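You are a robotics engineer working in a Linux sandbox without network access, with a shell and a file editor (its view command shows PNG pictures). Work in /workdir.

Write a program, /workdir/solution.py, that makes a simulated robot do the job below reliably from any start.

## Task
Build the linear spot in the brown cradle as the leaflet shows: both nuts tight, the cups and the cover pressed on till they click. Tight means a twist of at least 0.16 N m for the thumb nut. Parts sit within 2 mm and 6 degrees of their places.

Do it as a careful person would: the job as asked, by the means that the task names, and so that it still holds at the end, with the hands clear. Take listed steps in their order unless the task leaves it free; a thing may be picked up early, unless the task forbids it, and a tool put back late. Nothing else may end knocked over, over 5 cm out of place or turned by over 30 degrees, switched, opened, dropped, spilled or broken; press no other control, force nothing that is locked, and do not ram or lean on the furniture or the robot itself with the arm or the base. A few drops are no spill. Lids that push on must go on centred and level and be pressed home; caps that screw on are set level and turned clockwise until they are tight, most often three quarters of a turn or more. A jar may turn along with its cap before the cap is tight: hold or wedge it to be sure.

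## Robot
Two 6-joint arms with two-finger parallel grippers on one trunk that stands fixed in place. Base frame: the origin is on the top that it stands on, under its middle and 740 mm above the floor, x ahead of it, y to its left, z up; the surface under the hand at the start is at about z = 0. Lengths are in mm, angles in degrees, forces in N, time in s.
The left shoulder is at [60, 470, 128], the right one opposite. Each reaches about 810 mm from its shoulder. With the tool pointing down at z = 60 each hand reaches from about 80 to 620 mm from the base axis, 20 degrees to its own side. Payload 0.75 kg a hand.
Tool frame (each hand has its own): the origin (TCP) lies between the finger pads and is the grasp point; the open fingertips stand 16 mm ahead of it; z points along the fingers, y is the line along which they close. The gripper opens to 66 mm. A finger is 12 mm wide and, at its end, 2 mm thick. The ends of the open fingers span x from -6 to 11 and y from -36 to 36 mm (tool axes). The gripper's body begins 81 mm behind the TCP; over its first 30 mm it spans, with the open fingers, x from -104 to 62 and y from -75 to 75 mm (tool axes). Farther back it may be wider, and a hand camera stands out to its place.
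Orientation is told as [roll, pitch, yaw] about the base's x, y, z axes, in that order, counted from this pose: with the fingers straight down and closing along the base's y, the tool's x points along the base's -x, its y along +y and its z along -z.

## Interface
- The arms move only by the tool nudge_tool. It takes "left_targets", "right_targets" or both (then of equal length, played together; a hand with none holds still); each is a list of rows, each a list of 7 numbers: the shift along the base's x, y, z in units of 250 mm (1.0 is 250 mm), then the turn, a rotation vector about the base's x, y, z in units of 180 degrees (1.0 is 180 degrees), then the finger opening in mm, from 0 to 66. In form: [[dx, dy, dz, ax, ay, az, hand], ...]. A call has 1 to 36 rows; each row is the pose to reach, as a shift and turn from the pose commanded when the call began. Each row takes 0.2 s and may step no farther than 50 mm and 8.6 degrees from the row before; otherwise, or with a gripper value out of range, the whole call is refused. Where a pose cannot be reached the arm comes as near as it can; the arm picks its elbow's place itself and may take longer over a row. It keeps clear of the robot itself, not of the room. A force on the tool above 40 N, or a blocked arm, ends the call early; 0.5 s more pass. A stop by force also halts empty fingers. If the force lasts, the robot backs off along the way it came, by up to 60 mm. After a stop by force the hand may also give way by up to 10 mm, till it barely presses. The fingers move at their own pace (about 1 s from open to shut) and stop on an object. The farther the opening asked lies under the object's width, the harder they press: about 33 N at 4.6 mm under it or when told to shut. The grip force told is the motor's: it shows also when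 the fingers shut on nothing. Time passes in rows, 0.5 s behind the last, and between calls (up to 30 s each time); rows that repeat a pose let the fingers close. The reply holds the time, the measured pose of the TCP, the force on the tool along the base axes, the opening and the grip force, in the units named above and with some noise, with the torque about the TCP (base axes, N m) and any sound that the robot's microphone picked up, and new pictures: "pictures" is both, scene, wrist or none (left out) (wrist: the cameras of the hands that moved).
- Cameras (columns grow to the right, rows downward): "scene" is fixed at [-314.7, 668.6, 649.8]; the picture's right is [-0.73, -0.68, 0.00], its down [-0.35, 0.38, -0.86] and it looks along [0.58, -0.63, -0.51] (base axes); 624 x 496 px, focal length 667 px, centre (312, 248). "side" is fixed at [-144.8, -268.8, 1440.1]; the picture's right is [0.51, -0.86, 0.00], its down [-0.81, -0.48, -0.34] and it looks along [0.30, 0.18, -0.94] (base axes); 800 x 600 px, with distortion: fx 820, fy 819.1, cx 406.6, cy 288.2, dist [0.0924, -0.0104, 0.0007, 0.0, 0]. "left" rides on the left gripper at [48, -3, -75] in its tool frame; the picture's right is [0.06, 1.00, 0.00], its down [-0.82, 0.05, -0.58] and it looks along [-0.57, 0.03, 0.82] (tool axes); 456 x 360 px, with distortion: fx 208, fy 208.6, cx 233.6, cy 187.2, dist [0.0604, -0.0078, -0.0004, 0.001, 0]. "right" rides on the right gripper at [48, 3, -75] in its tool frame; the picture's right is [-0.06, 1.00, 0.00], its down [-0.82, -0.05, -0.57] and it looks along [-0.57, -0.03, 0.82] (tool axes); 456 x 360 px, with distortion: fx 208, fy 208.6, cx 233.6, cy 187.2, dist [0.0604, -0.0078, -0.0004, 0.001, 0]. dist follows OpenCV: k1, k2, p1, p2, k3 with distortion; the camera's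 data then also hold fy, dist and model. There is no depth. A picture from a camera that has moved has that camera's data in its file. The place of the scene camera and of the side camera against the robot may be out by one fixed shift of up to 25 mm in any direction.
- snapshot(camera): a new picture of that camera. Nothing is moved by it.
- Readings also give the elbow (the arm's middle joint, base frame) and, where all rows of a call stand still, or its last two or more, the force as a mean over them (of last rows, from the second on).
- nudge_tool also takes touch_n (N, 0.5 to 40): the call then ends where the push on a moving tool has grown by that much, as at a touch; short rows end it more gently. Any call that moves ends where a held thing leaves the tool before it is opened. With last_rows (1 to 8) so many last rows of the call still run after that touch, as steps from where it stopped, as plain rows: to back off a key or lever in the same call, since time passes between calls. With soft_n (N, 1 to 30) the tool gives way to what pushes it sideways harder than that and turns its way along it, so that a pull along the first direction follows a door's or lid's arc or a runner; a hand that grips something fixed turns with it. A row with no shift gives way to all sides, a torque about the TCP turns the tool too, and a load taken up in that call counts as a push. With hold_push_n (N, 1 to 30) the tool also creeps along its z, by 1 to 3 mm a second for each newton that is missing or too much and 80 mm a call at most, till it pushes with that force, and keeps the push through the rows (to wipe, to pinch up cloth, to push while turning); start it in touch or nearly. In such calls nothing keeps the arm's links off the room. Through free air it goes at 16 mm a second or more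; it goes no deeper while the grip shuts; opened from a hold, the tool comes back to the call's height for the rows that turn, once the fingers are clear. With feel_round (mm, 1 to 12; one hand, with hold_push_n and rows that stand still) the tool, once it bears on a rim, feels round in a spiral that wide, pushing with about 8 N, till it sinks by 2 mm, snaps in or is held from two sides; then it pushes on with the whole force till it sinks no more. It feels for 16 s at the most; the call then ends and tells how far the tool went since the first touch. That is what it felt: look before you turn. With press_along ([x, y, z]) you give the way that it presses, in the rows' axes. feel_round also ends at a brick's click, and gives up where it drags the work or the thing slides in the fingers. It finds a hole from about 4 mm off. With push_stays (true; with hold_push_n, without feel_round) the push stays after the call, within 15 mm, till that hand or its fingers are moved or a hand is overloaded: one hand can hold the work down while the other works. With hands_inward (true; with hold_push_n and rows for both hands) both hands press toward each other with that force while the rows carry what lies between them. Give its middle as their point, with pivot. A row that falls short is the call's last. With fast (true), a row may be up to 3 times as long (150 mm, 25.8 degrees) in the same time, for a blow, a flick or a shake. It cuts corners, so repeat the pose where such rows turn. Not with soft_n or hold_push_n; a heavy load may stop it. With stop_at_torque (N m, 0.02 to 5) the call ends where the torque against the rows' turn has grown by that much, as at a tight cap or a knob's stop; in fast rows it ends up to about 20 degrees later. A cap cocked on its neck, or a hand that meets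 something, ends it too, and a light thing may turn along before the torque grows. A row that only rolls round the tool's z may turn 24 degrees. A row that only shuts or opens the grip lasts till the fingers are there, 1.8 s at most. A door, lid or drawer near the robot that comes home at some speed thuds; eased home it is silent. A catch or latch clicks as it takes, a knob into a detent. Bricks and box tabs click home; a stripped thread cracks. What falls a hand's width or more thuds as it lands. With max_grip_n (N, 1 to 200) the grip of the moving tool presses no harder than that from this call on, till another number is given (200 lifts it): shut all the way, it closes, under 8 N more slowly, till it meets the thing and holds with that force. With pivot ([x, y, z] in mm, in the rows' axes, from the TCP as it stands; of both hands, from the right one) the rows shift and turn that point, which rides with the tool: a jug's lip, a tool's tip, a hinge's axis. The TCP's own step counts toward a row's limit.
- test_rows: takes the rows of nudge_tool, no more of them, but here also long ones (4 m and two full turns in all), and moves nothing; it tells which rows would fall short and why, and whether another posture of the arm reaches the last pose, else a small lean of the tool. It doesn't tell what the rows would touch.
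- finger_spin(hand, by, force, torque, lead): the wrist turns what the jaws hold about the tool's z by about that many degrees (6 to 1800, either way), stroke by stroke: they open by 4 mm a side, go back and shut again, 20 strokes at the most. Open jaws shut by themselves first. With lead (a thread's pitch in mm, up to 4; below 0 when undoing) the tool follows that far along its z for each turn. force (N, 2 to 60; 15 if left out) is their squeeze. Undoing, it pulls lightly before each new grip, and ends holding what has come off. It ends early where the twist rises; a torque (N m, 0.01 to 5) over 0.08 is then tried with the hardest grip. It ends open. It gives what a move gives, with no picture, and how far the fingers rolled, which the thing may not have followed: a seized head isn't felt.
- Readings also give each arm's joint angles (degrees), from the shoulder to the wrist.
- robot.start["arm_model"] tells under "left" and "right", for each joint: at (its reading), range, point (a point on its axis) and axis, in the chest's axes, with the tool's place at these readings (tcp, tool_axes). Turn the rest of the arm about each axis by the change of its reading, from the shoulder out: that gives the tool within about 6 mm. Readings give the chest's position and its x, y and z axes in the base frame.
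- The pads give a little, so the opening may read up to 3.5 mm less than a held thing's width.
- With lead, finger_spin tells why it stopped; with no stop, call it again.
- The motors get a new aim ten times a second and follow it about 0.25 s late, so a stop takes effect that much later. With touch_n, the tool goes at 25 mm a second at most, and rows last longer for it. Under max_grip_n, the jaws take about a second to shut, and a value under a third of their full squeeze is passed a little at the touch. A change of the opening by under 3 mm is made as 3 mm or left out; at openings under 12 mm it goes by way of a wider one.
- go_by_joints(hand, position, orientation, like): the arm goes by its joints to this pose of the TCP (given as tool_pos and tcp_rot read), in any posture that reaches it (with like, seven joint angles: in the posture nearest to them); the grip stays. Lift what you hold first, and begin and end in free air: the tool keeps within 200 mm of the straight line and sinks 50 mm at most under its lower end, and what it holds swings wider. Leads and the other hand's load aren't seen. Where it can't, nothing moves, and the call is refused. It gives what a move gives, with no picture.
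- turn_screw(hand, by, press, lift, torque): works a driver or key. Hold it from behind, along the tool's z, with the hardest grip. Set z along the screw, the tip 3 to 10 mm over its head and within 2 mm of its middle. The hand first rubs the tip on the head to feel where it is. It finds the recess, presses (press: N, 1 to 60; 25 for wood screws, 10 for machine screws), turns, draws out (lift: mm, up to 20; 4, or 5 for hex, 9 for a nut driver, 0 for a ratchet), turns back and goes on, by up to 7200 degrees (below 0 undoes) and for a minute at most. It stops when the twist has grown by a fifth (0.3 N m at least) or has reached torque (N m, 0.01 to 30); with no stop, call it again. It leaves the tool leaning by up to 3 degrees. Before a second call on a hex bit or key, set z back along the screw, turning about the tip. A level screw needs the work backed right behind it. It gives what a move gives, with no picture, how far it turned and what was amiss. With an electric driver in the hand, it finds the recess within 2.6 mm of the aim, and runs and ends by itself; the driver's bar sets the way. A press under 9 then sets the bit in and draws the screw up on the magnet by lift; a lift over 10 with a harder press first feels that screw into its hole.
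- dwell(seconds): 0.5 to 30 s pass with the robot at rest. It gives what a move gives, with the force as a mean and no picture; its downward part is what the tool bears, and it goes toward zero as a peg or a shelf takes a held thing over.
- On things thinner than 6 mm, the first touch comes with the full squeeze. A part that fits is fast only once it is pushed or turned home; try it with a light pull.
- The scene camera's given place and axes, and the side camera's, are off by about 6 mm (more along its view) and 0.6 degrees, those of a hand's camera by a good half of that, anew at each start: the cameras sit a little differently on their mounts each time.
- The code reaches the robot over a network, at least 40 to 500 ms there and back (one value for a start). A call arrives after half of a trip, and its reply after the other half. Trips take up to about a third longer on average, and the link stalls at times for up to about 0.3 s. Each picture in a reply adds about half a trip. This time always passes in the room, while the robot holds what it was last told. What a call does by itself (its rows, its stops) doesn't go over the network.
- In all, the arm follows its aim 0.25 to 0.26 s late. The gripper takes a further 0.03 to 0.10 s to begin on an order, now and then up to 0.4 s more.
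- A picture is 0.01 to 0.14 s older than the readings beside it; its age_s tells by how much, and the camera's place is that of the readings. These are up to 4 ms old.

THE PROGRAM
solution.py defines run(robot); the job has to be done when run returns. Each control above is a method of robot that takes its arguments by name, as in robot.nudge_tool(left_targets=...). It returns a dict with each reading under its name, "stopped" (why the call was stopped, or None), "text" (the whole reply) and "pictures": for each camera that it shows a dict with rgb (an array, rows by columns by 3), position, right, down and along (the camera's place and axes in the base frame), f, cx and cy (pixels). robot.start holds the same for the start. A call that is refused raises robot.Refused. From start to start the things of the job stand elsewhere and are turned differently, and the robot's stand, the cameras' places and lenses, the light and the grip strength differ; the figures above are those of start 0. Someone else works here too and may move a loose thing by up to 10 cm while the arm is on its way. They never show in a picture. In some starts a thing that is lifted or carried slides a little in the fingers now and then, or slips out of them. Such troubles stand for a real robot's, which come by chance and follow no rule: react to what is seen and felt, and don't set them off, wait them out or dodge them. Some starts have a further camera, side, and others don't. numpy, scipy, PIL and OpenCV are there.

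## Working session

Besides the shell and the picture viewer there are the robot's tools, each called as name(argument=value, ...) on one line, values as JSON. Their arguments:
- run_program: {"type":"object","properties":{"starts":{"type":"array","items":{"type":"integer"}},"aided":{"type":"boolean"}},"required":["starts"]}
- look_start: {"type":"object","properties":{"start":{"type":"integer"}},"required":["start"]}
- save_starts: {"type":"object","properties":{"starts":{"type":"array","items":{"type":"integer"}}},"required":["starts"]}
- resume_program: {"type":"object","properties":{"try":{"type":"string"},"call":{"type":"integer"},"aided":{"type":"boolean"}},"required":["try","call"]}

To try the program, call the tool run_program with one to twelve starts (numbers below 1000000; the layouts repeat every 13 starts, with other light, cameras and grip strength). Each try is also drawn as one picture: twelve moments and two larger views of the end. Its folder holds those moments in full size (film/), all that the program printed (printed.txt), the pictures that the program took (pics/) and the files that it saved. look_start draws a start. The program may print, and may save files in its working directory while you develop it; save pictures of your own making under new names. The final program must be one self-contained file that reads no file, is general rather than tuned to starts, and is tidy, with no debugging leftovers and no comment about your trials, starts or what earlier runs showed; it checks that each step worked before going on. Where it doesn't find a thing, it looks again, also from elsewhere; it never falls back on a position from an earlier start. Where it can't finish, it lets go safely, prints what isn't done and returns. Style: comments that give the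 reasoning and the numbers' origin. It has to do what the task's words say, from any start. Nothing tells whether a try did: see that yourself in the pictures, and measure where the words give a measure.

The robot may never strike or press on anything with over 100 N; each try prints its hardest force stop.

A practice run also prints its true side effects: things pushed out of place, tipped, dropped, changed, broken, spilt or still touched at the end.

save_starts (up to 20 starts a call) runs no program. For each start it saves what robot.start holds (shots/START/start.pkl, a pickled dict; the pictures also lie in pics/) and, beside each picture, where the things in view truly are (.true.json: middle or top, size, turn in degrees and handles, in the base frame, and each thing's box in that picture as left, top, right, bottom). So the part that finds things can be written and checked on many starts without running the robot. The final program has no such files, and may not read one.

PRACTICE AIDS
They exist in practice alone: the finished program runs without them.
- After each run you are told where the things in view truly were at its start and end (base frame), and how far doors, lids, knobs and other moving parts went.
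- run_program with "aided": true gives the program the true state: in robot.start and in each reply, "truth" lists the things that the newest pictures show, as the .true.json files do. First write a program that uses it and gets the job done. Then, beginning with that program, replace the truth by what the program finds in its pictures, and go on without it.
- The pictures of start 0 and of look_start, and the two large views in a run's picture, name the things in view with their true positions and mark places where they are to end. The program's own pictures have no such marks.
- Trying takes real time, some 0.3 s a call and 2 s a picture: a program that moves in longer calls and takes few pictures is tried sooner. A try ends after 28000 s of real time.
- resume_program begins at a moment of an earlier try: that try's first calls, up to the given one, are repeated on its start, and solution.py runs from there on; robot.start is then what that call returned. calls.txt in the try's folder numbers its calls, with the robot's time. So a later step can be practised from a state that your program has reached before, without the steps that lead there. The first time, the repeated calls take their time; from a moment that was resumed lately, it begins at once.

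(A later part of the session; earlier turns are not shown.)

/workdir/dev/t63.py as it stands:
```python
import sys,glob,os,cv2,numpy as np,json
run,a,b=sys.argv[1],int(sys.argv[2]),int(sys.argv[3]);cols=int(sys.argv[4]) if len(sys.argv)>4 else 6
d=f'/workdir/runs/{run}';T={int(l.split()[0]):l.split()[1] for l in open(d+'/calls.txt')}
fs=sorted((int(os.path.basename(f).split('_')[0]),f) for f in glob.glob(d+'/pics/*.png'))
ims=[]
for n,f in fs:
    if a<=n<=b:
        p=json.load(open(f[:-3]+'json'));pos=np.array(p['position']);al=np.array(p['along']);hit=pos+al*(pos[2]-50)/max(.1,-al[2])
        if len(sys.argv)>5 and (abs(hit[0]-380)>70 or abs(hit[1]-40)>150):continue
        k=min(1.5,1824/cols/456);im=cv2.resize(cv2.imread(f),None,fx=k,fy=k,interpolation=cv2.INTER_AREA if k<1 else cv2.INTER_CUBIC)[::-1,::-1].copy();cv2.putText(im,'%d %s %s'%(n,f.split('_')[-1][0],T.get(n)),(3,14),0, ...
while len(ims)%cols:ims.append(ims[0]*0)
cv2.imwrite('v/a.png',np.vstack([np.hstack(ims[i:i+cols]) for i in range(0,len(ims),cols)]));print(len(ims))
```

View /workdir/dev/v/b.png

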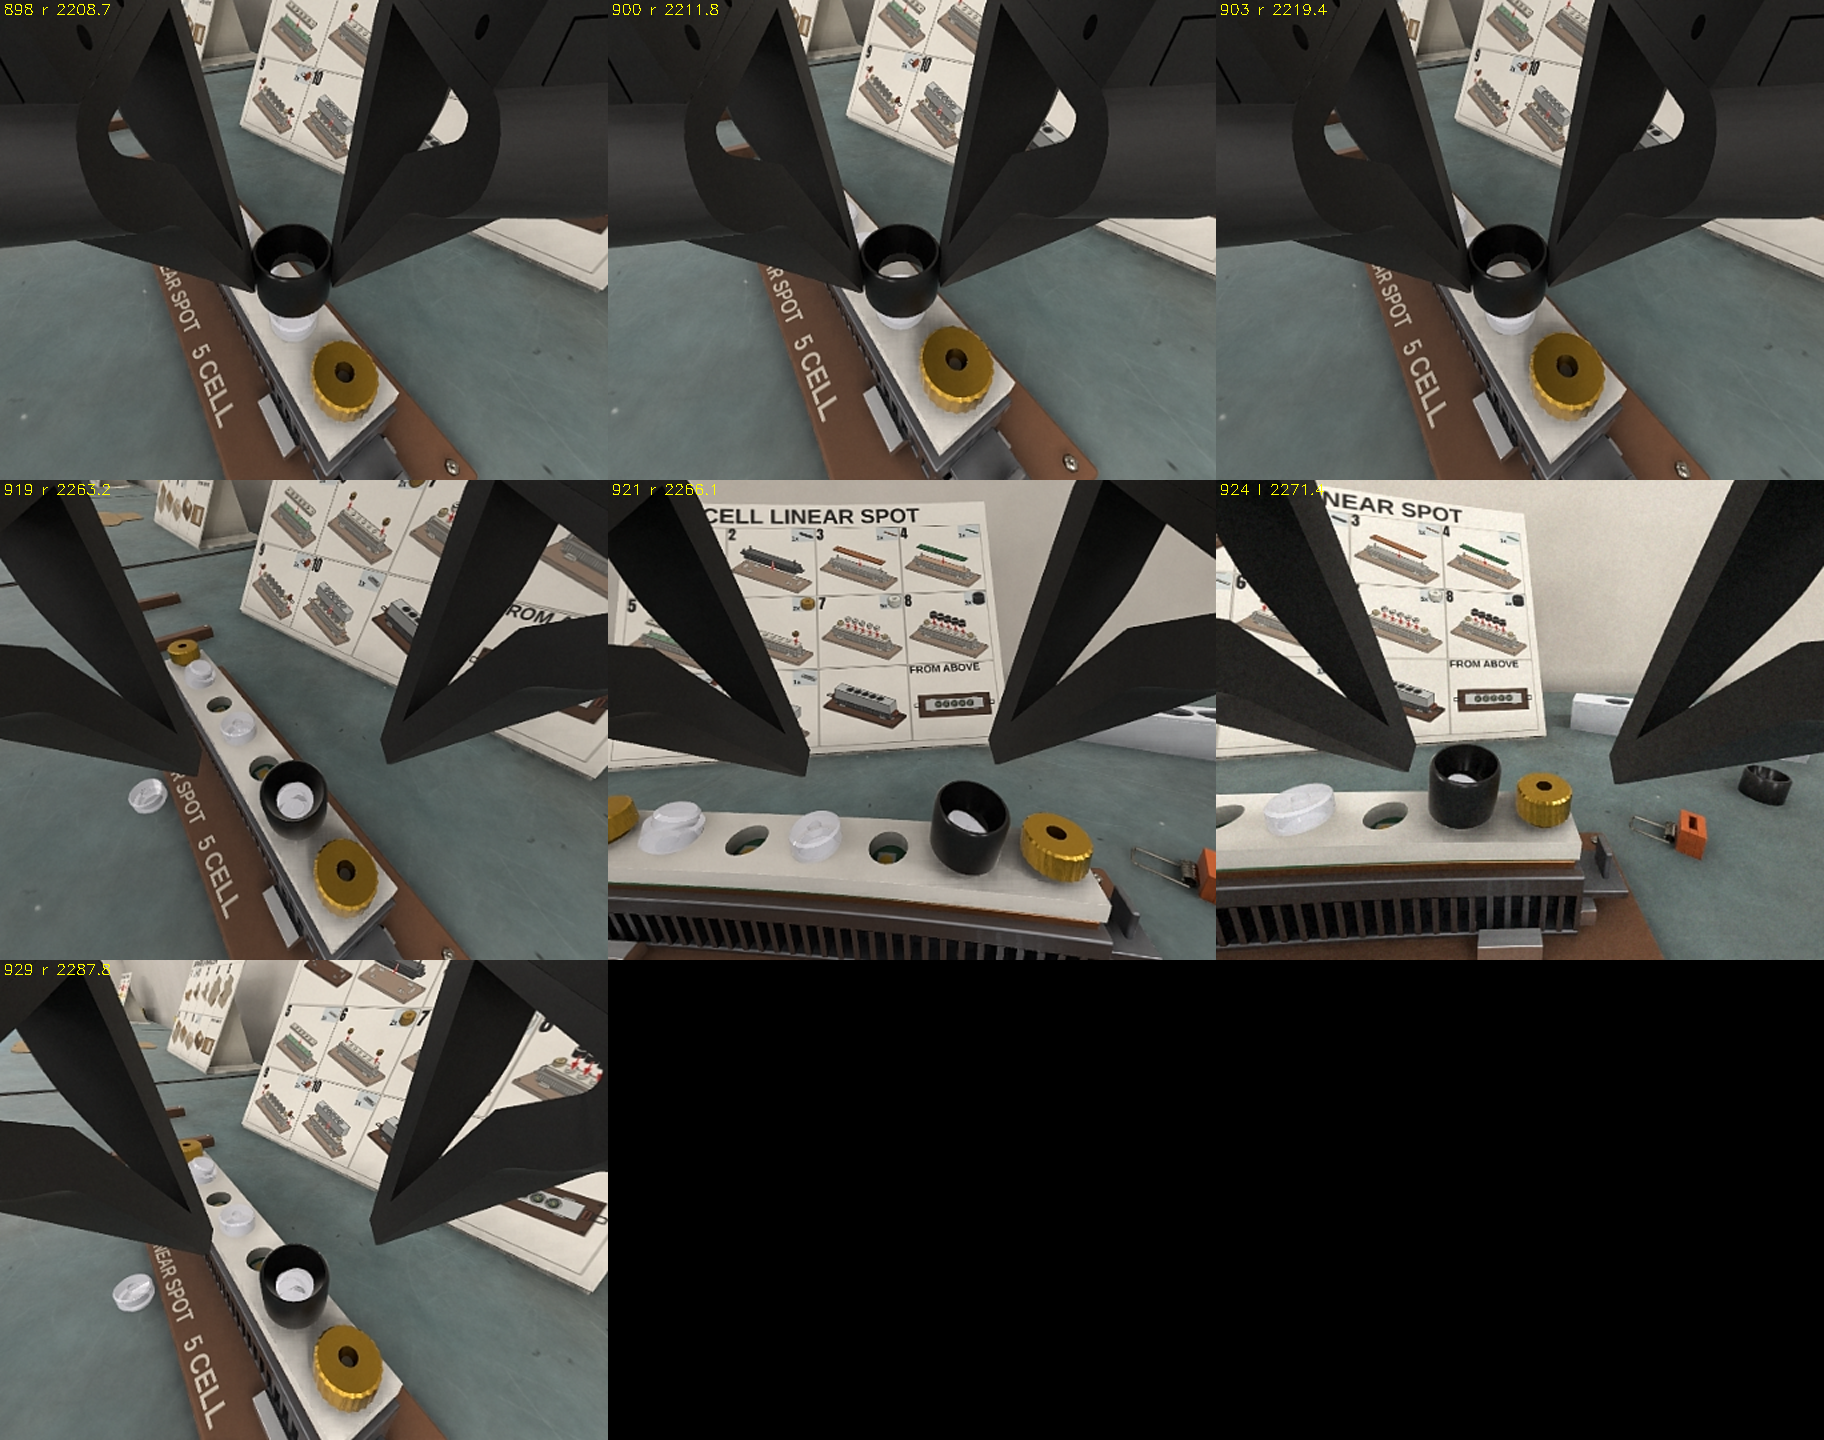

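View /workdir/dev/v/c.png

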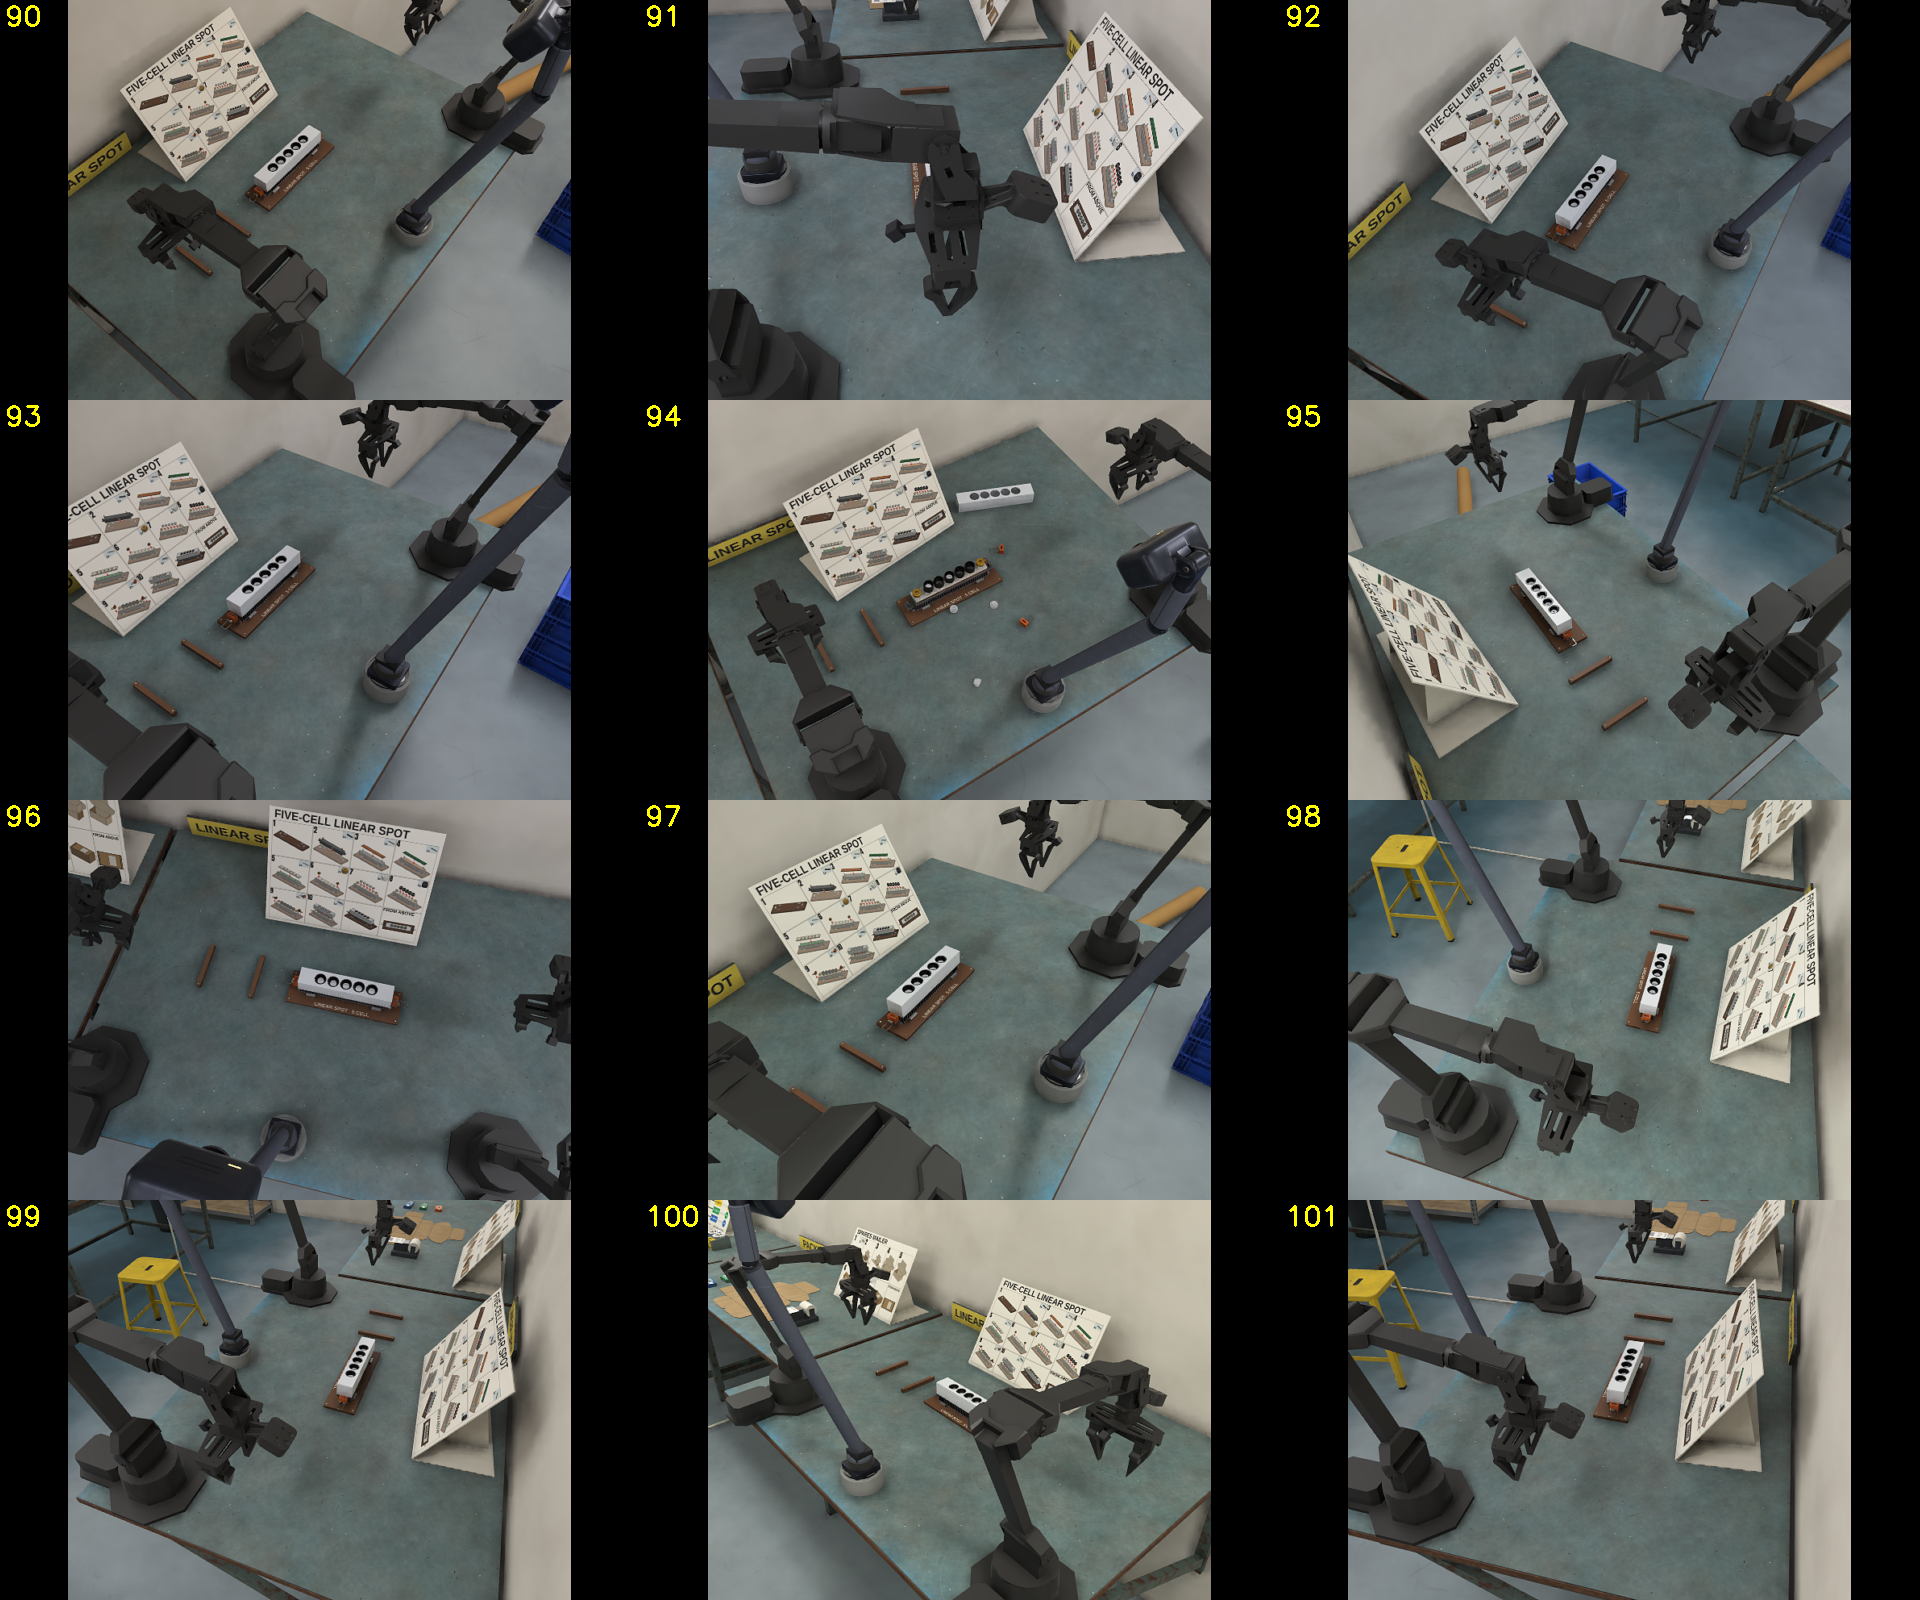

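```bash
cd /workdir/dev; python - <<'E'
import re,glob,numpy as np
for f in sorted(glob.glob('/workdir/runs/063_start*/out.txt')):
    L=open(f).read().split('\n');o=[]
    for i,l in enumerate(L):
        if 'lowered to 62.8' in l:
            n=int(l.split()[3]);v=[float(x) for x in re.findall(r'-?\d+\.\d*',l.split('[',1)[1])]
            p=L[i-1].split();m=int(p[1]) if p[0]=='settled' else int(p[3]) if p[0]=='lowered' else -1
            seat=[x for x in L[i:i+6] if 'seat cup' in x];sz=[float(x) for x in re.findall(r'-?\d+\.\d*',seat[0].split('[')[1])][2] if seat else 99
            o.append('%d:%.1f/%+.1f/%+.0fN>%.1f'%(n-m,np.hypot(*v[:2]),v[2]+62.6,v[8],sz))
    print(f[18:25],*o)
E
python t63.py 064_start94 929 1130 7 near; cp v/a.png v/b.png; ls ../runs/064_start91/pics | sed 's/_.*//' | sort -n | uniq | tail -3
```

```text
start78 4:1.2/+63.3/-0N>1.8 4:1.1/+62.1/-0N>0.8 4:0.4/+63.1/-1N>1.6 4:1.0/+62.6/+1N>1.7 4:0.6/+63.1/-0N>0.8
start79 4:0.6/+63.2/-0N>1.9 4:0.8/+63.6/+1N>1.2 4:0.5/+64.0/-1N>1.4 4:0.4/+62.8/-0N>0.9 5:0.1/+62.8/+0N>0.2
start80 5:0.4/+60.5/-0N>1.5 4:1.5/+62.1/-2N>-0.2 4:1.3/+62.1/-1N>0.1 4:1.0/+62.7/+0N>1.4 4:1.3/+61.0/-0N>0.9
start81 4:0.3/+61.1/+0N>1.4 4:1.7/+62.5/-1N>1.0 5:0.5/+62.4/-2N>1.3 4:1.0/+61.6/-0N>0.7 5:0.6/+58.5/+0N>0.1
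start82 3:0.7/+62.6/+0N>0.9 3:0.6/+62.8/+0N>1.6 3:0.7/+62.2/-1N>3.0 3:1.9/+61.6/-0N>3.5 4:1.1/+63.1/-1N>0.8
start83 4:0.5/+63.1/-1N>2.1 5:2.0/+62.0/-2N>2.2 4:0.4/+62.6/-1N>1.0 4:0.0/+62.7/-0N>1.1 4:1.4/+64.0/-1N>0.8
start84 5:0.4/+61.7/-1N>2.0 4:0.6/+62.1/-0N>0.4 5:0.7/+62.0/-2N>2.1 4:0.9/+62.5/+0N>1.0 5:1.6/+62.8/-2N>0.4
start85 4:1.2/+62.4/-1N>1.5 4:1.0/+62.9/+0N>2.0 4:0.4/+62.9/+0N>0.5 4:0.8/+62.7/-1N>1.0 5:0.5/+61.8/-0N>0.2
start86 4:0.6/+62.4/-0N>2.0 4:0.4/+63.4/-1N>1.6 4:0.4/+63.3/-0N>1.0 4:1.4/+62.4/+1N>0.5 4:1.2/+66.7/-1N>0.1 3:1.6/+62.1/-1N>0.1
start87 4:1.1/+61.9/-1N>1.1 4:0.5/+62.6/-0N>1.4 5:0.9/+60.9/-1N>0.6 4:0.5/+62.5/+0N>0.4 5:1.0/+61.2/-1N>-0.3
start88 4:1.0/+62.3/+0N>1.9 4:0.8/+63.6/+1N>1.4 4:1.0/+62.1/+0N>0.1 4:1.0/+61.3/-1N>0.0 3:0.6/+63.3/+0N>0.2
start89 3:0.5/+63.4/-1N>1.7 5:0.6/+62.1/-1N>1.9 3:1.0/+62.7/+0N>-0.1 3:0.9/+62.6/+0N>1.9 5:0.4/+63.1/-1N>3.3 5:0.9/+62.6/-0N>0.8 4:1.0/+62.1/-1N>0.0
28
1311
1314
1334
```

View /workdir/dev/v/b.png

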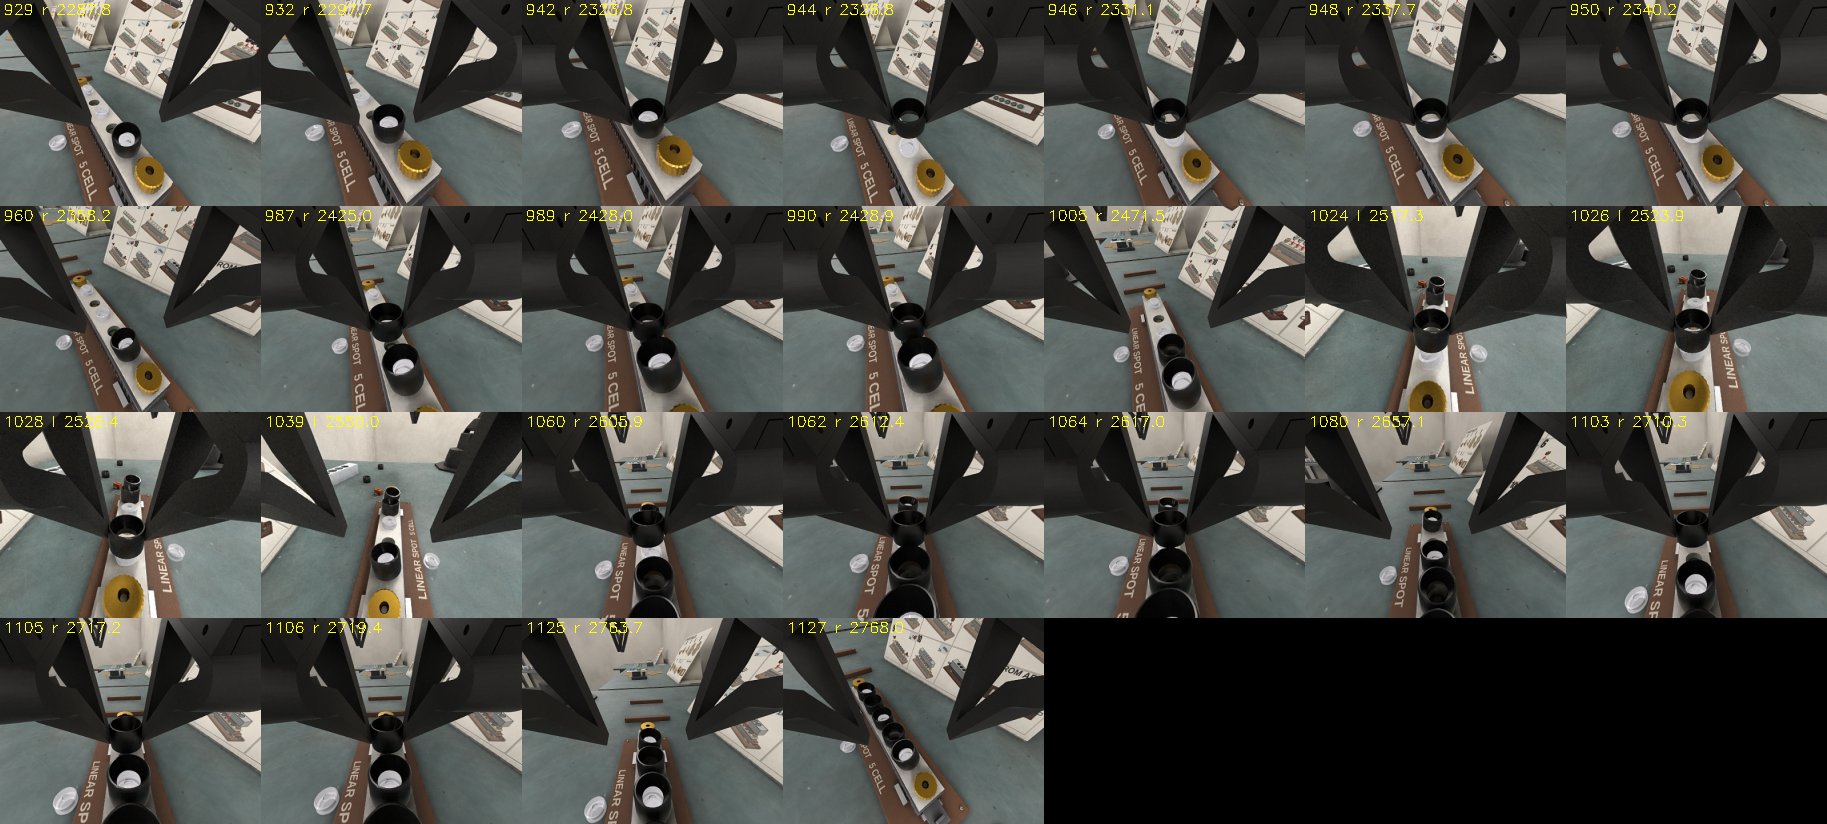

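```bash
cd /workdir/dev; sed -n 60,200p src/h_plan.py; sed -n 1,118p src/g_find.py; python t63.py 064_start91 1290 1400 4
```

```text
class Room:
    def __init__(self, arms):
        self.arms = arms
        self.fixed, self.built, self.loose = [], [], []
        self.set_on = []                # parts at their places that are not yet fast or checked
        self.failed = []                # tool poses at which a part could not be taken

    def things(self, without=None):
        return [thing for thing in self.fixed + self.built + self.set_on + self.loose if thing is not without]

    def stack(self, without=None):
        return [thing for thing in self.built + self.set_on if thing is not without]

    def solids(self, without=None):
        shape = gather(self.things(without)).join(ROBOT, weight=0)
        for cradle in self.fixed[:1]:
            shape.join(Shape().solid(-145, 145, -40, 50, 0, PLATE_TOP), cradle.pose, 0)
        return shape

    @staticmethod
    def clearance(solids, poses, balls, others=None):
        """For each tool pose, the least gap from its balls to the solids and to the other balls."""
        poses = np.array(poses)
        centres = np.einsum('nij,mj->nmi', poses[:, :3, :3], balls[:, :3]) + poses[:, None, :3, 3]
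        gaps = solids.distance(centres)
        for *centre, radius in () if others is None else others:
            gaps = np.minimum(gaps, np.linalg.norm(centres - centre, axis=2) - radius - 15)
        return (gaps - balls[:, 3]).min(1)

    @staticmethod
    def balls_of(arm):
        frames = arm.chain(arm.angles)
        balls = hand_balls(arm.opening) if arm.held is None else np.vstack([hand_balls(arm.width), arm.held_balls()])
        return np.vstack([moved(frames[-1], balls), arm_balls(frames)[3:]])

    def best_poses(self, arm, thing, grasps, poses, gaps, rise):
        """For each grasp, the cheapest of some poses of the part: cost, pose, finger gap."""
        solids = self.solids(thing)
        options = list(itertools.product(range(len(grasps)), poses))
        strains = [max(arm.strain(shift(0, 0, z) @ at @ grasps[index][1], 2) for z in (0, rise))
                   for index, at in options]
        options = [(strain, *option) for strain, option in zip(strains, options) if strain < math.inf]
        best = [(math.inf, None, 0)] * len(grasps)
        for gap in gaps if options else ():
            tools = [at @ grasps[index][1] for _, index, at in options]
            balls = hand_balls(SIZES[thing.kind][1] + 2 * gap)
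            fingers = self.clearance(solids, tools, balls[balls[:, 3] == 0])
            body = self.clearance(solids, tools, balls[balls[:, 3] > 0])
            for (strain, index, at), tool, finger, bulk in zip(options, tools, fingers, body):
                cost = strain + (gaps[0] - gap) / 3 + max(0, 7 - finger) ** 2 / 10 + max(0, 25 - bulk) ** 2 / 50
                cost += 2 * sum(alike(tool, other) for other in self.failed)
                if finger > -1.0 and bulk > 6 and cost < best[index][0]:
                    best[index] = (cost, at, gap)
        return best

    def transfers(self, things, goals, rise, to_fit=True):
        """The cheapest direct transfer, or None, for each part (rows) and goal (columns)."""
        table, turns = [[None] * len(goals) for _ in things], turns_of(things[0].kind)
        for arm in self.arms:
            grasps = grasps_of(things[0], to_fit)
            places = [self.best_poses(arm, things[0], grasps, goal @ turns, (3.0,), rise) for goal in goals]
            for row, thing in zip(table, things):
                picks = self.best_poses(arm, thing, grasps, thing.pose @ turns, GAPS, APPROACH)
                for column, place in enumerate(places):
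                    for (extra, grasp), (pick_cost, source, gap), (cost, goal, _) in zip(grasps, picks, place):
                        cost = extra + pick_cost + 1.5 * cost
                        if cost < (row[column].cost if row[column] else math.inf):
                            row[column] = Transfer(cost, arm, grasp, source, goal, gap)
        return table

    def free_spots(self, thing, near=None):
        """Poses on the table with room round the part, at the eight places, 40 mm or more apart,
        that both arms reach best, or that lie nearest to a point."""
        points = [arm.shoulder for arm in self.arms] if near is None else [near]
        yaws = (0,) if thing.kind in ROUND else range(0, 360, 45)
        spots = [lying(x, y, yaw * DEG) for x in range(100, 480, 15) for y in range(-450, 451, 15) for yaw in yaws]
        gaps = self.clearance(self.solids(thing), spots, outline_balls(thing.kind))
        costs = [max(math.dist(spot[:2, 3], point[:2]) for point in points) + 6 * max(0, 35 - gap)
                 for spot, gap in zip(spots, gaps)]
        spots, places = [spots[index] for index in np.argsort(costs) if gaps[index] > 15], []
        for spot in spots:
            if len(places) < 8 and all(math.dist(spot[:2, 3], place) > 40 for place in places):
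                places.append(tuple(spot[:2, 3]))
        if not places:
            raise Trouble('no free place for the ' + thing.kind)
        return [spot for spot in spots if tuple(spot[:2, 3]) in places]

    def detour(self, thing, goal, rise):
        """A transfer to a place on the table from which a direct one is possible. Its cost is that of both."""
        spots = self.free_spots(thing)
        there = self.transfers([thing], spots, APPROACH, False)[0]
        onward = [row[0] for row in self.transfers([Thing(thing.kind, spot) for spot in spots], [goal], rise)]
        both = [first._replace(cost=first.cost + second.cost)
                for first, second in zip(there, onward) if first and second]
        return min(both, key=lambda transfer: transfer.cost, default=None)

    def righting(self, thing, swing):
        """A transfer that turns a fallen part by so many degrees, from where it drops onto its next
        face. A round one turns about the pads' axis, with the tool leaning by 48 degrees at one end:
        farther, the gripper's body would touch the table. For a long one the hand leans sideways."""
        kind, (_, width, height) = thing.kind, SIZES[thing.kind]
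        lean = math.acos(np.clip(thing.pose[2, 2], -1, 1)) / DEG
        swing = min(swing, lean - 10)
        lie, leaning = rolled(kind, lean), rolled(kind, lean - swing)
        if kind in ROUND:
            tools = [hand_pose(carry(lie, (0, 0, 0.6 * height)), heading * DEG, tilt * DEG) @ shift(UP * 2 - TIP)
                     for heading, tilt in ((90, 48), (-90, 48 - swing))]
        else:
            tools = [hand_pose((0, 0, width - 10), heading * DEG, 5 * DEG) @ shift(-TIP) for heading in (0, 180)]
        grasps = [(0.0, inverse(lie) @ tool) for tool in tools]
        sources = thing.pose @ turns_of(kind) if lean > 135 else [thing.pose]
        spots = self.free_spots(thing, thing.pose[:3, 3]) + self.free_spots(thing)
        goals = [spot @ spin @ leaning for spot in spots for spin in turns_of(kind)]
        options = [Transfer(pick_cost + cost, arm, grasp, source, goal, gap) for arm in self.arms
                   for (_, grasp), (pick_cost, source, gap), (cost, goal, _)
                   in zip(grasps, self.best_poses(arm, thing, grasps, sources, GAPS, APPROACH),
                          self.best_poses(arm, thing, grasps, goals, (3.0,), APPROACH))]
        best = min(options, key=lambda transfer: transfer.cost)
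        return best if best.cost < math.inf else None

    def route(self, arm, goal, opening):
        """Poses from where the hand is to a goal: up, across and down. The way is as low as the
        things allow, so that what slips out does not fall far, but it clears a loose part that
        was moved unseen."""
        balls = hand_balls(max(opening, arm.width))
        if arm.held is not None:
            balls = np.vstack([hand_balls(arm.width), arm.held_balls()])
        solids, others, start = self.solids(arm.held), self.balls_of(arm.other), arm.tool
        ends = self.clearance(solids, [start, goal], balls, others)
        depth = start[2, 3] - moved(start, balls)[:, 2].min()
        best = (-math.inf, None)
        for height in (45, 70, 95, 125, 160, 200):
            up, over = arm.raised(start, height + depth), arm.raised(goal, height + depth)
            middle = (arm.polar(up) + arm.polar(over)) / 2
            for radius in (None, 400, 300):
                bend = [] if radius is None else [arm.from_polar(np.r_[middle[0], radius, middle[2:]])]
                stops = [up, *bend, over]
                across = [pose for a, b in zip(stops, stops[1:]) for pose in arm.path(b, a, 12)]
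                legs = (arm.path(up, start, 12), across, arm.path(goal, over, 12))
                if any(arm.strain(pose, -3) == math.inf for leg in legs for pose in leg[::2]):


# --------------------------------------------------------------------------------------
# Finding things: colour proposes places in a view from above, the fit of the edges decides.
# --------------------------------------------------------------------------------------
class TopView:
    CELL = 2.0

    def __init__(self, pictures, low=(-80, -660), high=(760, 660)):
        self.pictures = pictures
        self.grid = np.dstack(np.meshgrid(*map(np.arange, low, high, [self.CELL] * 2), indexing='ij'))

    def likeness(self, kind, height):
        """The pictures' mean on a level plane, with near and steep views counting most."""
        points = np.dstack([self.grid, np.full(self.grid.shape[:2], height)])
        total, weights = np.zeros(points.shape[:2]), np.full(points.shape[:2], 1e-4)
        for picture in self.pictures:
            near = np.linalg.norm(self.grid - picture.pose[:2, 3], axis=2) < 450
            if near.any():
                rows, columns = np.nonzero(near)
                window = np.s_[rows.min():rows.max() + 1, columns.min():columns.max() + 1]
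                local = carry(inverse(picture.pose), points[window])
                pixels = picture.project(local)
                weight = picture.shows(pixels) * ((picture.pose[2, 3] - height) * 200 / (local ** 2).sum(2)) ** 2
                total[window] += weight * picture.sample(pixels, picture.likeness(kind))
                weights[window] += weight
        return (total / weights).astype(np.float32)

    def peaks(self, image, length, width, count, is_round=False):
        """The best places for a patch that is filled, and empty for 8 mm around it."""
        half = int((math.hypot(length, width) / 2 + 12) / self.CELL)
        offsets = np.dstack(np.mgrid[-half:half + 1, -half:half + 1]) * self.CELL
        yaws = [0.0] if is_round else np.arange(0, 180, 3 if length > 100 else 15) * DEG
        best, best_yaw = np.full(image.shape, -1.0), np.zeros(image.shape)
        for yaw in yaws:
            local = np.abs(offsets @ turn('z', yaw)[:2, :2])
            out = np.linalg.norm(local, axis=2) - width / 2 if is_round else (local - (length / 2, width / 2)).max(2)
            inside, around = out < 0, (out > 2) & (out < 10)
            response = cv2.filter2D(image, -1, inside / inside.sum() - 0.8 * around / around.sum())
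            best_yaw[response > best] = yaw
            best = np.maximum(best, response)
        found = []
        for _ in range(count):
            at = np.unravel_index(best.argmax(), best.shape)
            if best[at] > 0.08:
                found.append((float(best[at]), lying(*self.grid[at], best_yaw[at])))
            best[np.linalg.norm(self.grid - self.grid[at], axis=2) < max(18, 0.6 * width)] = 0
        return found

    def cradles(self):
        """One or none. The plate's middle is 5 mm off the cradle's origin; its lettered side faces the robot."""
        return [pose @ turn('z', math.pi * (pose[0, 1] > 0)) @ shift(0, -5)
                for _, pose in self.peaks(self.likeness('cradle', PLATE_TOP), *SIZES['cradle'][:2], 1)]

    def leaflet(self):
        """Its lower edge is the only straight one of 420 mm with white behind and table before it."""
        white = cv2.morphologyEx(self.likeness('cover', LEAFLET_FOOT), cv2.MORPH_CLOSE, disc(4))
        offsets = np.dstack(np.mgrid[-50:51, -115:116]) * self.CELL
        found = []
        for yaw in np.arange(-20, 21, 2) * DEG:
            x, y = np.moveaxis(offsets @ turn('z', yaw)[:2, :2], 2, 0)
            inside = (np.abs(y) < 211) & (x > 0) & (x < 20)
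            around = (np.abs(y) < 228) & (x > -16) & (x < 20) & ~inside
            response = cv2.filter2D(white, -1, inside / inside.sum() - around / around.sum())
            at = np.unravel_index(response.argmax(), response.shape)
            found.append((response[at], *self.grid[at], yaw))
        return lying(*max(found)[1:], LEAFLET_FOOT) @ turn('y', LEAFLET_LEAN)

    def parts(self, kind, count, known, dropped=False):
        """Up to so many parts of a kind, outside the known solids. Flat ones may lie on the rails
        or, tilted, half on them. One that was dropped may lie any way up, and on a known solid."""
        length, width, height = SIZES[kind]
        levels = (0.0, 14.0) if kind in FLAT else LANDINGS if dropped else (0.0,)
        lies, found = lies_of(kind) if dropped else [np.eye(4)], []
        for level in levels:
            image = self.likeness(kind, level + height * (0.6 if kind == 'cup' else 1))
            for colour, pose in self.peaks(image, length, width, count + 8, kind in ROUND):
                under, around = known.distance(carry(pose, [(0, 0, level), (0, 0, level + height * 0.6)]))
                if around > min(width, height) * 0.3 and (under < 1 or level == 0 or kind in FLAT):
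                    place = shift(0, 0, level) @ pose
                    thing = self.fitted(kind, [place @ lie for lie in lies], known)
                    found.append((thing.score * min(1.0, colour / 0.4) ** 0.5, thing, place))
        things = []
        for merit, thing, place in sorted(found, key=lambda entry: -entry[0]):
            if is_long(kind) and merit > 0.3 and not things:
                # Colour says little about the place along a long part.
                guesses = [thing.pose] + [place @ lie for lie in lies if dropped]
                thing = self.fitted(kind, [guess @ shift(x) for guess in guesses for x in range(-24, 25, 8)], known)
            apart = all(np.linalg.norm(thing.pose[:2, 3] - other.pose[:2, 3]) > 0.8 * width for other in things)
            if apart and len(things) < count and merit > 0.3 and thing.score > 0.62:
                things.append(thing)
        return things

    def fitted(self, kind, guesses, known):
        doubt = spread((4, 4, 5), (2, 4, 2)) if is_long(kind) else spread((4, 4, 2), (1, 1, 10))
        return likeliest(self.pictures, kind, guesses, doubt, known)


def likeliest(pictures, kind, guesses, doubt, known):
    """The part as it fits best from one of the guesses. `doubt` is along and across it, and upward.
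    Upside down, a nut fits nearly as well as upright, but 3 mm too low: so its height counts too."""
    things = []
    for guess in guesses:
        views, level = views_of(pictures, guess), turn('z', -yaw_of(guess)) @ guess
        fit = Fit(views, Thing(kind, guess).shape, guess, within(level, doubt), (7, 4, 2.5, 1.5), known)
        pose = loop_outward(views, fit.pose) if kind == 'clip' else fit.pose
        afloat = (pose[2, 3] - guess[2, 3]) ** 2 / (49 * doubt[2, 2])
        things.append(Thing(kind, pose, fit.score * min(1.0, fit.count / 30) / (1 + afloat)))
    return max(things, key=lambda thing: thing.score)


def views_of(pictures, pose, count=7):
    """The nearest pictures that show a place, each with its camera's pose."""
    shown = [picture for picture in pictures
             if picture.shows(picture.project(carry(inverse(picture.pose) @ pose, [(-10, 0, 5), (10, 0, 5)]))).any()]
    shown.sort(key=lambda picture: np.linalg.norm(picture.pose[:3, 3] - pose[:3, 3]))
    return [(picture, picture.pose) for picture in shown[:count]]

4
```

```bash
cd /workdir/dev; grep -n "^class Picture" -A75 src/b_vision.py | cut -d- -f2- | head -120; grep -n "def hides" -A26 src/*.py | cut -d- -f3-; grep -n "^class HandPicture" -A45 src/*.py | cut -d- -f3-
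```

```text
153:class Picture:
    def __init__(self, data):
        self.rgb = np.asarray(data['rgb'], np.float32)
        self.height, self.width = self.rgb.shape[:2]
        self.focal = np.array([data['f'], data.get('fy', data['f'])], float)
        self.centre = np.array([data['cx'], data['cy']], float) - 0.5       # to array indices
        self.dist = np.array(data.get('dist', np.zeros(5)), float)
        self.told = shift(np.array(data['position'], float))
        axes = np.array([data['right'], data['down'], data['along']], float).T
        self.told[:3, :3] = Rotation.from_matrix(axes).as_matrix()
        self.pose = self.told
        self.clear = np.ones((self.height, self.width), bool)

    def project(self, points):
        """Pixels of points in the camera's axes, by OpenCV's lens model."""
        flat = points[..., :2] / np.maximum(points[..., 2:], 1e-3)
        x, y = flat[..., 0], flat[..., 1]
        r2 = np.minimum(x * x + y * y, 3.5)         # the polynomial folds back beyond the corners
        k1, k2, p1, p2, k3 = self.dist
        radial = 1 + r2 * (k1 + r2 * (k2 + r2 * k3))
        bent = np.stack([x * radial + 2 * p1 * x * y + p2 * (r2 + 2 * x * x),
                         y * radial + 2 * p2 * x * y + p1 * (r2 + 2 * y * y)], -1)
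        return np.where(points[..., 2:] > 5, np.clip(bent * self.focal + self.centre, -1e4, 1e4), -1e4)

    def shows(self, pixels, border=3):
        x, y = np.round(pixels[..., 0]).astype(int), np.round(pixels[..., 1]).astype(int)
        inside = (x >= border) & (y >= border) & (x < self.width - border) & (y < self.height - border)
        return inside & self.clear[np.where(inside, y, 0), np.where(inside, x, 0)]

    def mask(self, points, margin):
        """Marks the hull of some points (in the camera's axes) as not to be used."""
        pixels = np.round(self.project(points[points[:, 2] > 5.1])).astype(np.int32)
        if len(pixels):
            covered = np.zeros((self.height, self.width), np.uint8)
            cv2.fillConvexPoly(covered, cv2.convexHull(pixels), 1)
            self.clear &= cv2.dilate(covered, disc(margin)) == 0

    def tinted(self):
        """A clear lens is as bright as the white carrier, but 7 % bluer: that as a fourth colour."""
        return np.dstack([self.rgb, cv2.GaussianBlur(self.rgb @ np.float32((-8, -8, 16)), (0, 0), 1.0)])

    def sample(self, pixels, image=None):
        image = self.rgb if image is None else image
        return cv2.remap(image, pixels.astype(np.float32), None, cv2.INTER_CUBIC,
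                         borderMode=cv2.BORDER_REPLICATE)


class Marks:
    """The edge samples of a shape that a picture should show, and the edges found near them."""
    STEP = 0.5
    PIXEL_ERROR = 0.5       # per sample; neighbours err together, so above the bare noise

    def __init__(self, picture, seen, shape, cover=None):
        self.picture, self.image = picture, picture.tinted() if shape.is_clear else picture.rgb
        eye = inverse(seen)[:3, 3]
        points, tangents, across, runs, weights = shape.facing(eye)
        pixels = picture.project(carry(seen, points))
        index = np.nonzero((weights > 0) & picture.shows(pixels))[0]
        hidden = shape.hides(points[index], eye)
        if cover is not None:
            hidden |= cover.hides(points[index], eye, 1.5)
        index = index[~hidden]
        points, pixels, runs = points[index], pixels[index], runs[index]
        along = unit(picture.project(carry(seen, points + 0.1 * tangents[index])) - pixels)
        normals = np.c_[-along[:, 1], along[:, 0]]
        gain = ((picture.project(carry(seen, points + 0.1 * across[index])) - pixels) * normals).sum(1) / 0.1
        normals *= np.where(gain < 0, -1.0, 1.0)[:, None]
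        # A face seen nearly edge-on merges with its neighbour's edge: creases beside it are
        # dropped and outlines count for less.
        narrow = np.abs(runs * gain[:, None]).min(1) < 2.0
        weights = weights[index] * np.where(narrow, 0.4 * (runs[:, 1] >= 0), 1.0)
        keep = weights > 0
        self.index, self.points, self.pixels = index[keep], points[keep], pixels[keep]
        self.normals, self.weights = normals[keep], weights[keep]
        # Blur and bevels make a whole shape look a little larger or smaller, which would else be
        # taken for distance. The swell counts in standard errors: 0.15 pixels and 0.15 mm.

        """Which points lie behind a solid, with the solids grown by so many mm."""
        hidden = np.zeros(len(points), bool)
        for pose, half, is_round in self.solids:
            start = (points - pose[:3, 3]) @ pose[:3, :3]
            way = (eye - points) @ pose[:3, :3] + 1e-9
            half = np.maximum(half + grow, 0.01)
            near, far = (-half - start) / way, (half - start) / way
            enter, leave = np.minimum(near, far).max(1), np.maximum(near, far).min(1)
            if is_round:
                a = (way[:, :2] ** 2).sum(1)
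                b = (way[:, :2] * start[:, :2]).sum(1)
                root = b * b - a * ((start[:, :2] ** 2).sum(1) - half[0] ** 2)
                root = np.sqrt(np.maximum(root, 0))
                enter, leave = np.maximum(enter, (-b - root) / a), np.minimum(leave, (root - b) / a)
            hidden |= np.maximum(enter, 0) < np.minimum(leave, 1)
        return hidden

    def facing(self, eye):
        """The edge samples for one eye: points, tangents, the way across them, how far the two
        faces run that way, and weights. Rounded edges show only where they are the outline."""
        rows = [self.edges]
        for x, y, z0, z1, radius, weight in self.walls:
            toward = math.atan2(eye[1] - y, eye[0] - x)
            graze = math.acos(min(1.0, radius / max(math.hypot(eye[0] - x, eye[1] - y), 1e-6)))
            count = max(1, int((z1 - z0) / 2.3))
            for angle in (toward + graze, toward - graze):
src/c_arm.py:116:class HandPicture(Picture):
    """A picture by a hand's camera. It keeps the readings, so that its pose follows the calibration."""

    def __init__(self, arm, reply):
        super().__init__(reply['pictures'][arm.side])
        read = arm.read_pose(reply)
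        read[:3, :3] = (self.told @ inverse(arm.mount))[:3, :3]             # told with more digits
        self.arm, self.angles = arm, arm.read_angles(reply, read)
        self.readings = {name: value for name, value in reply.items() if name != 'pictures'}
        self.place()
        self.mask_robot()

    def place(self):
        self.tool = self.arm.chain(self.angles)[-1]
        self.pose = self.tool @ self.arm.camera_on_tool()

    def mask_robot(self):
        """Hides the own fingers and the other arm. An uncalibrated mount is up to 14 pixels off."""
        margin = 2 if self.arm.errors.any() else 14
        self.clear[:] = True
        for hull in finger_hulls(self.readings[self.arm.side + '_grip_width']):
            self.mask(carry(inverse(self.arm.camera_on_tool()), hull), margin)
        other = self.arm.other
        frames = other.chain(other.read_angles(self.readings))
        for hull in finger_hulls(self.readings[other.side + '_grip_width'])[::2]:
            self.mask(carry(inverse(self.pose) @ frames[-1], hull), margin)
        for *centre, radius in np.vstack([arm_balls(frames), moved(frames[-1], BODY)]):
            self.mask(carry(inverse(self.pose), centre) + radius * GLOBE, 0)

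    def likeness(self, kind):
        """0 to 1 for each pixel: how much its colour, set against the table's, is that of a kind.
        A channel that is burnt out may be as bright as the kind needs."""
        smooth, (mean, width) = cv2.GaussianBlur(self.rgb, (0, 0), 0.7), TINTS[kind]
        colour = np.log((smooth + 5) / (self.arm.table_colour + 5))
        colour = np.where(smooth > 245, np.maximum(colour, mean[0] + np.array([mean[1], 0, -mean[2]])), colour)
        red, green, blue = cv2.split(colour.astype(np.float32))
        square = sum(((value - m) / w) ** 2 for value, m, w in zip((green, red - green, green - blue), mean, width))
        return 1 / (1 + square ** 2)
```

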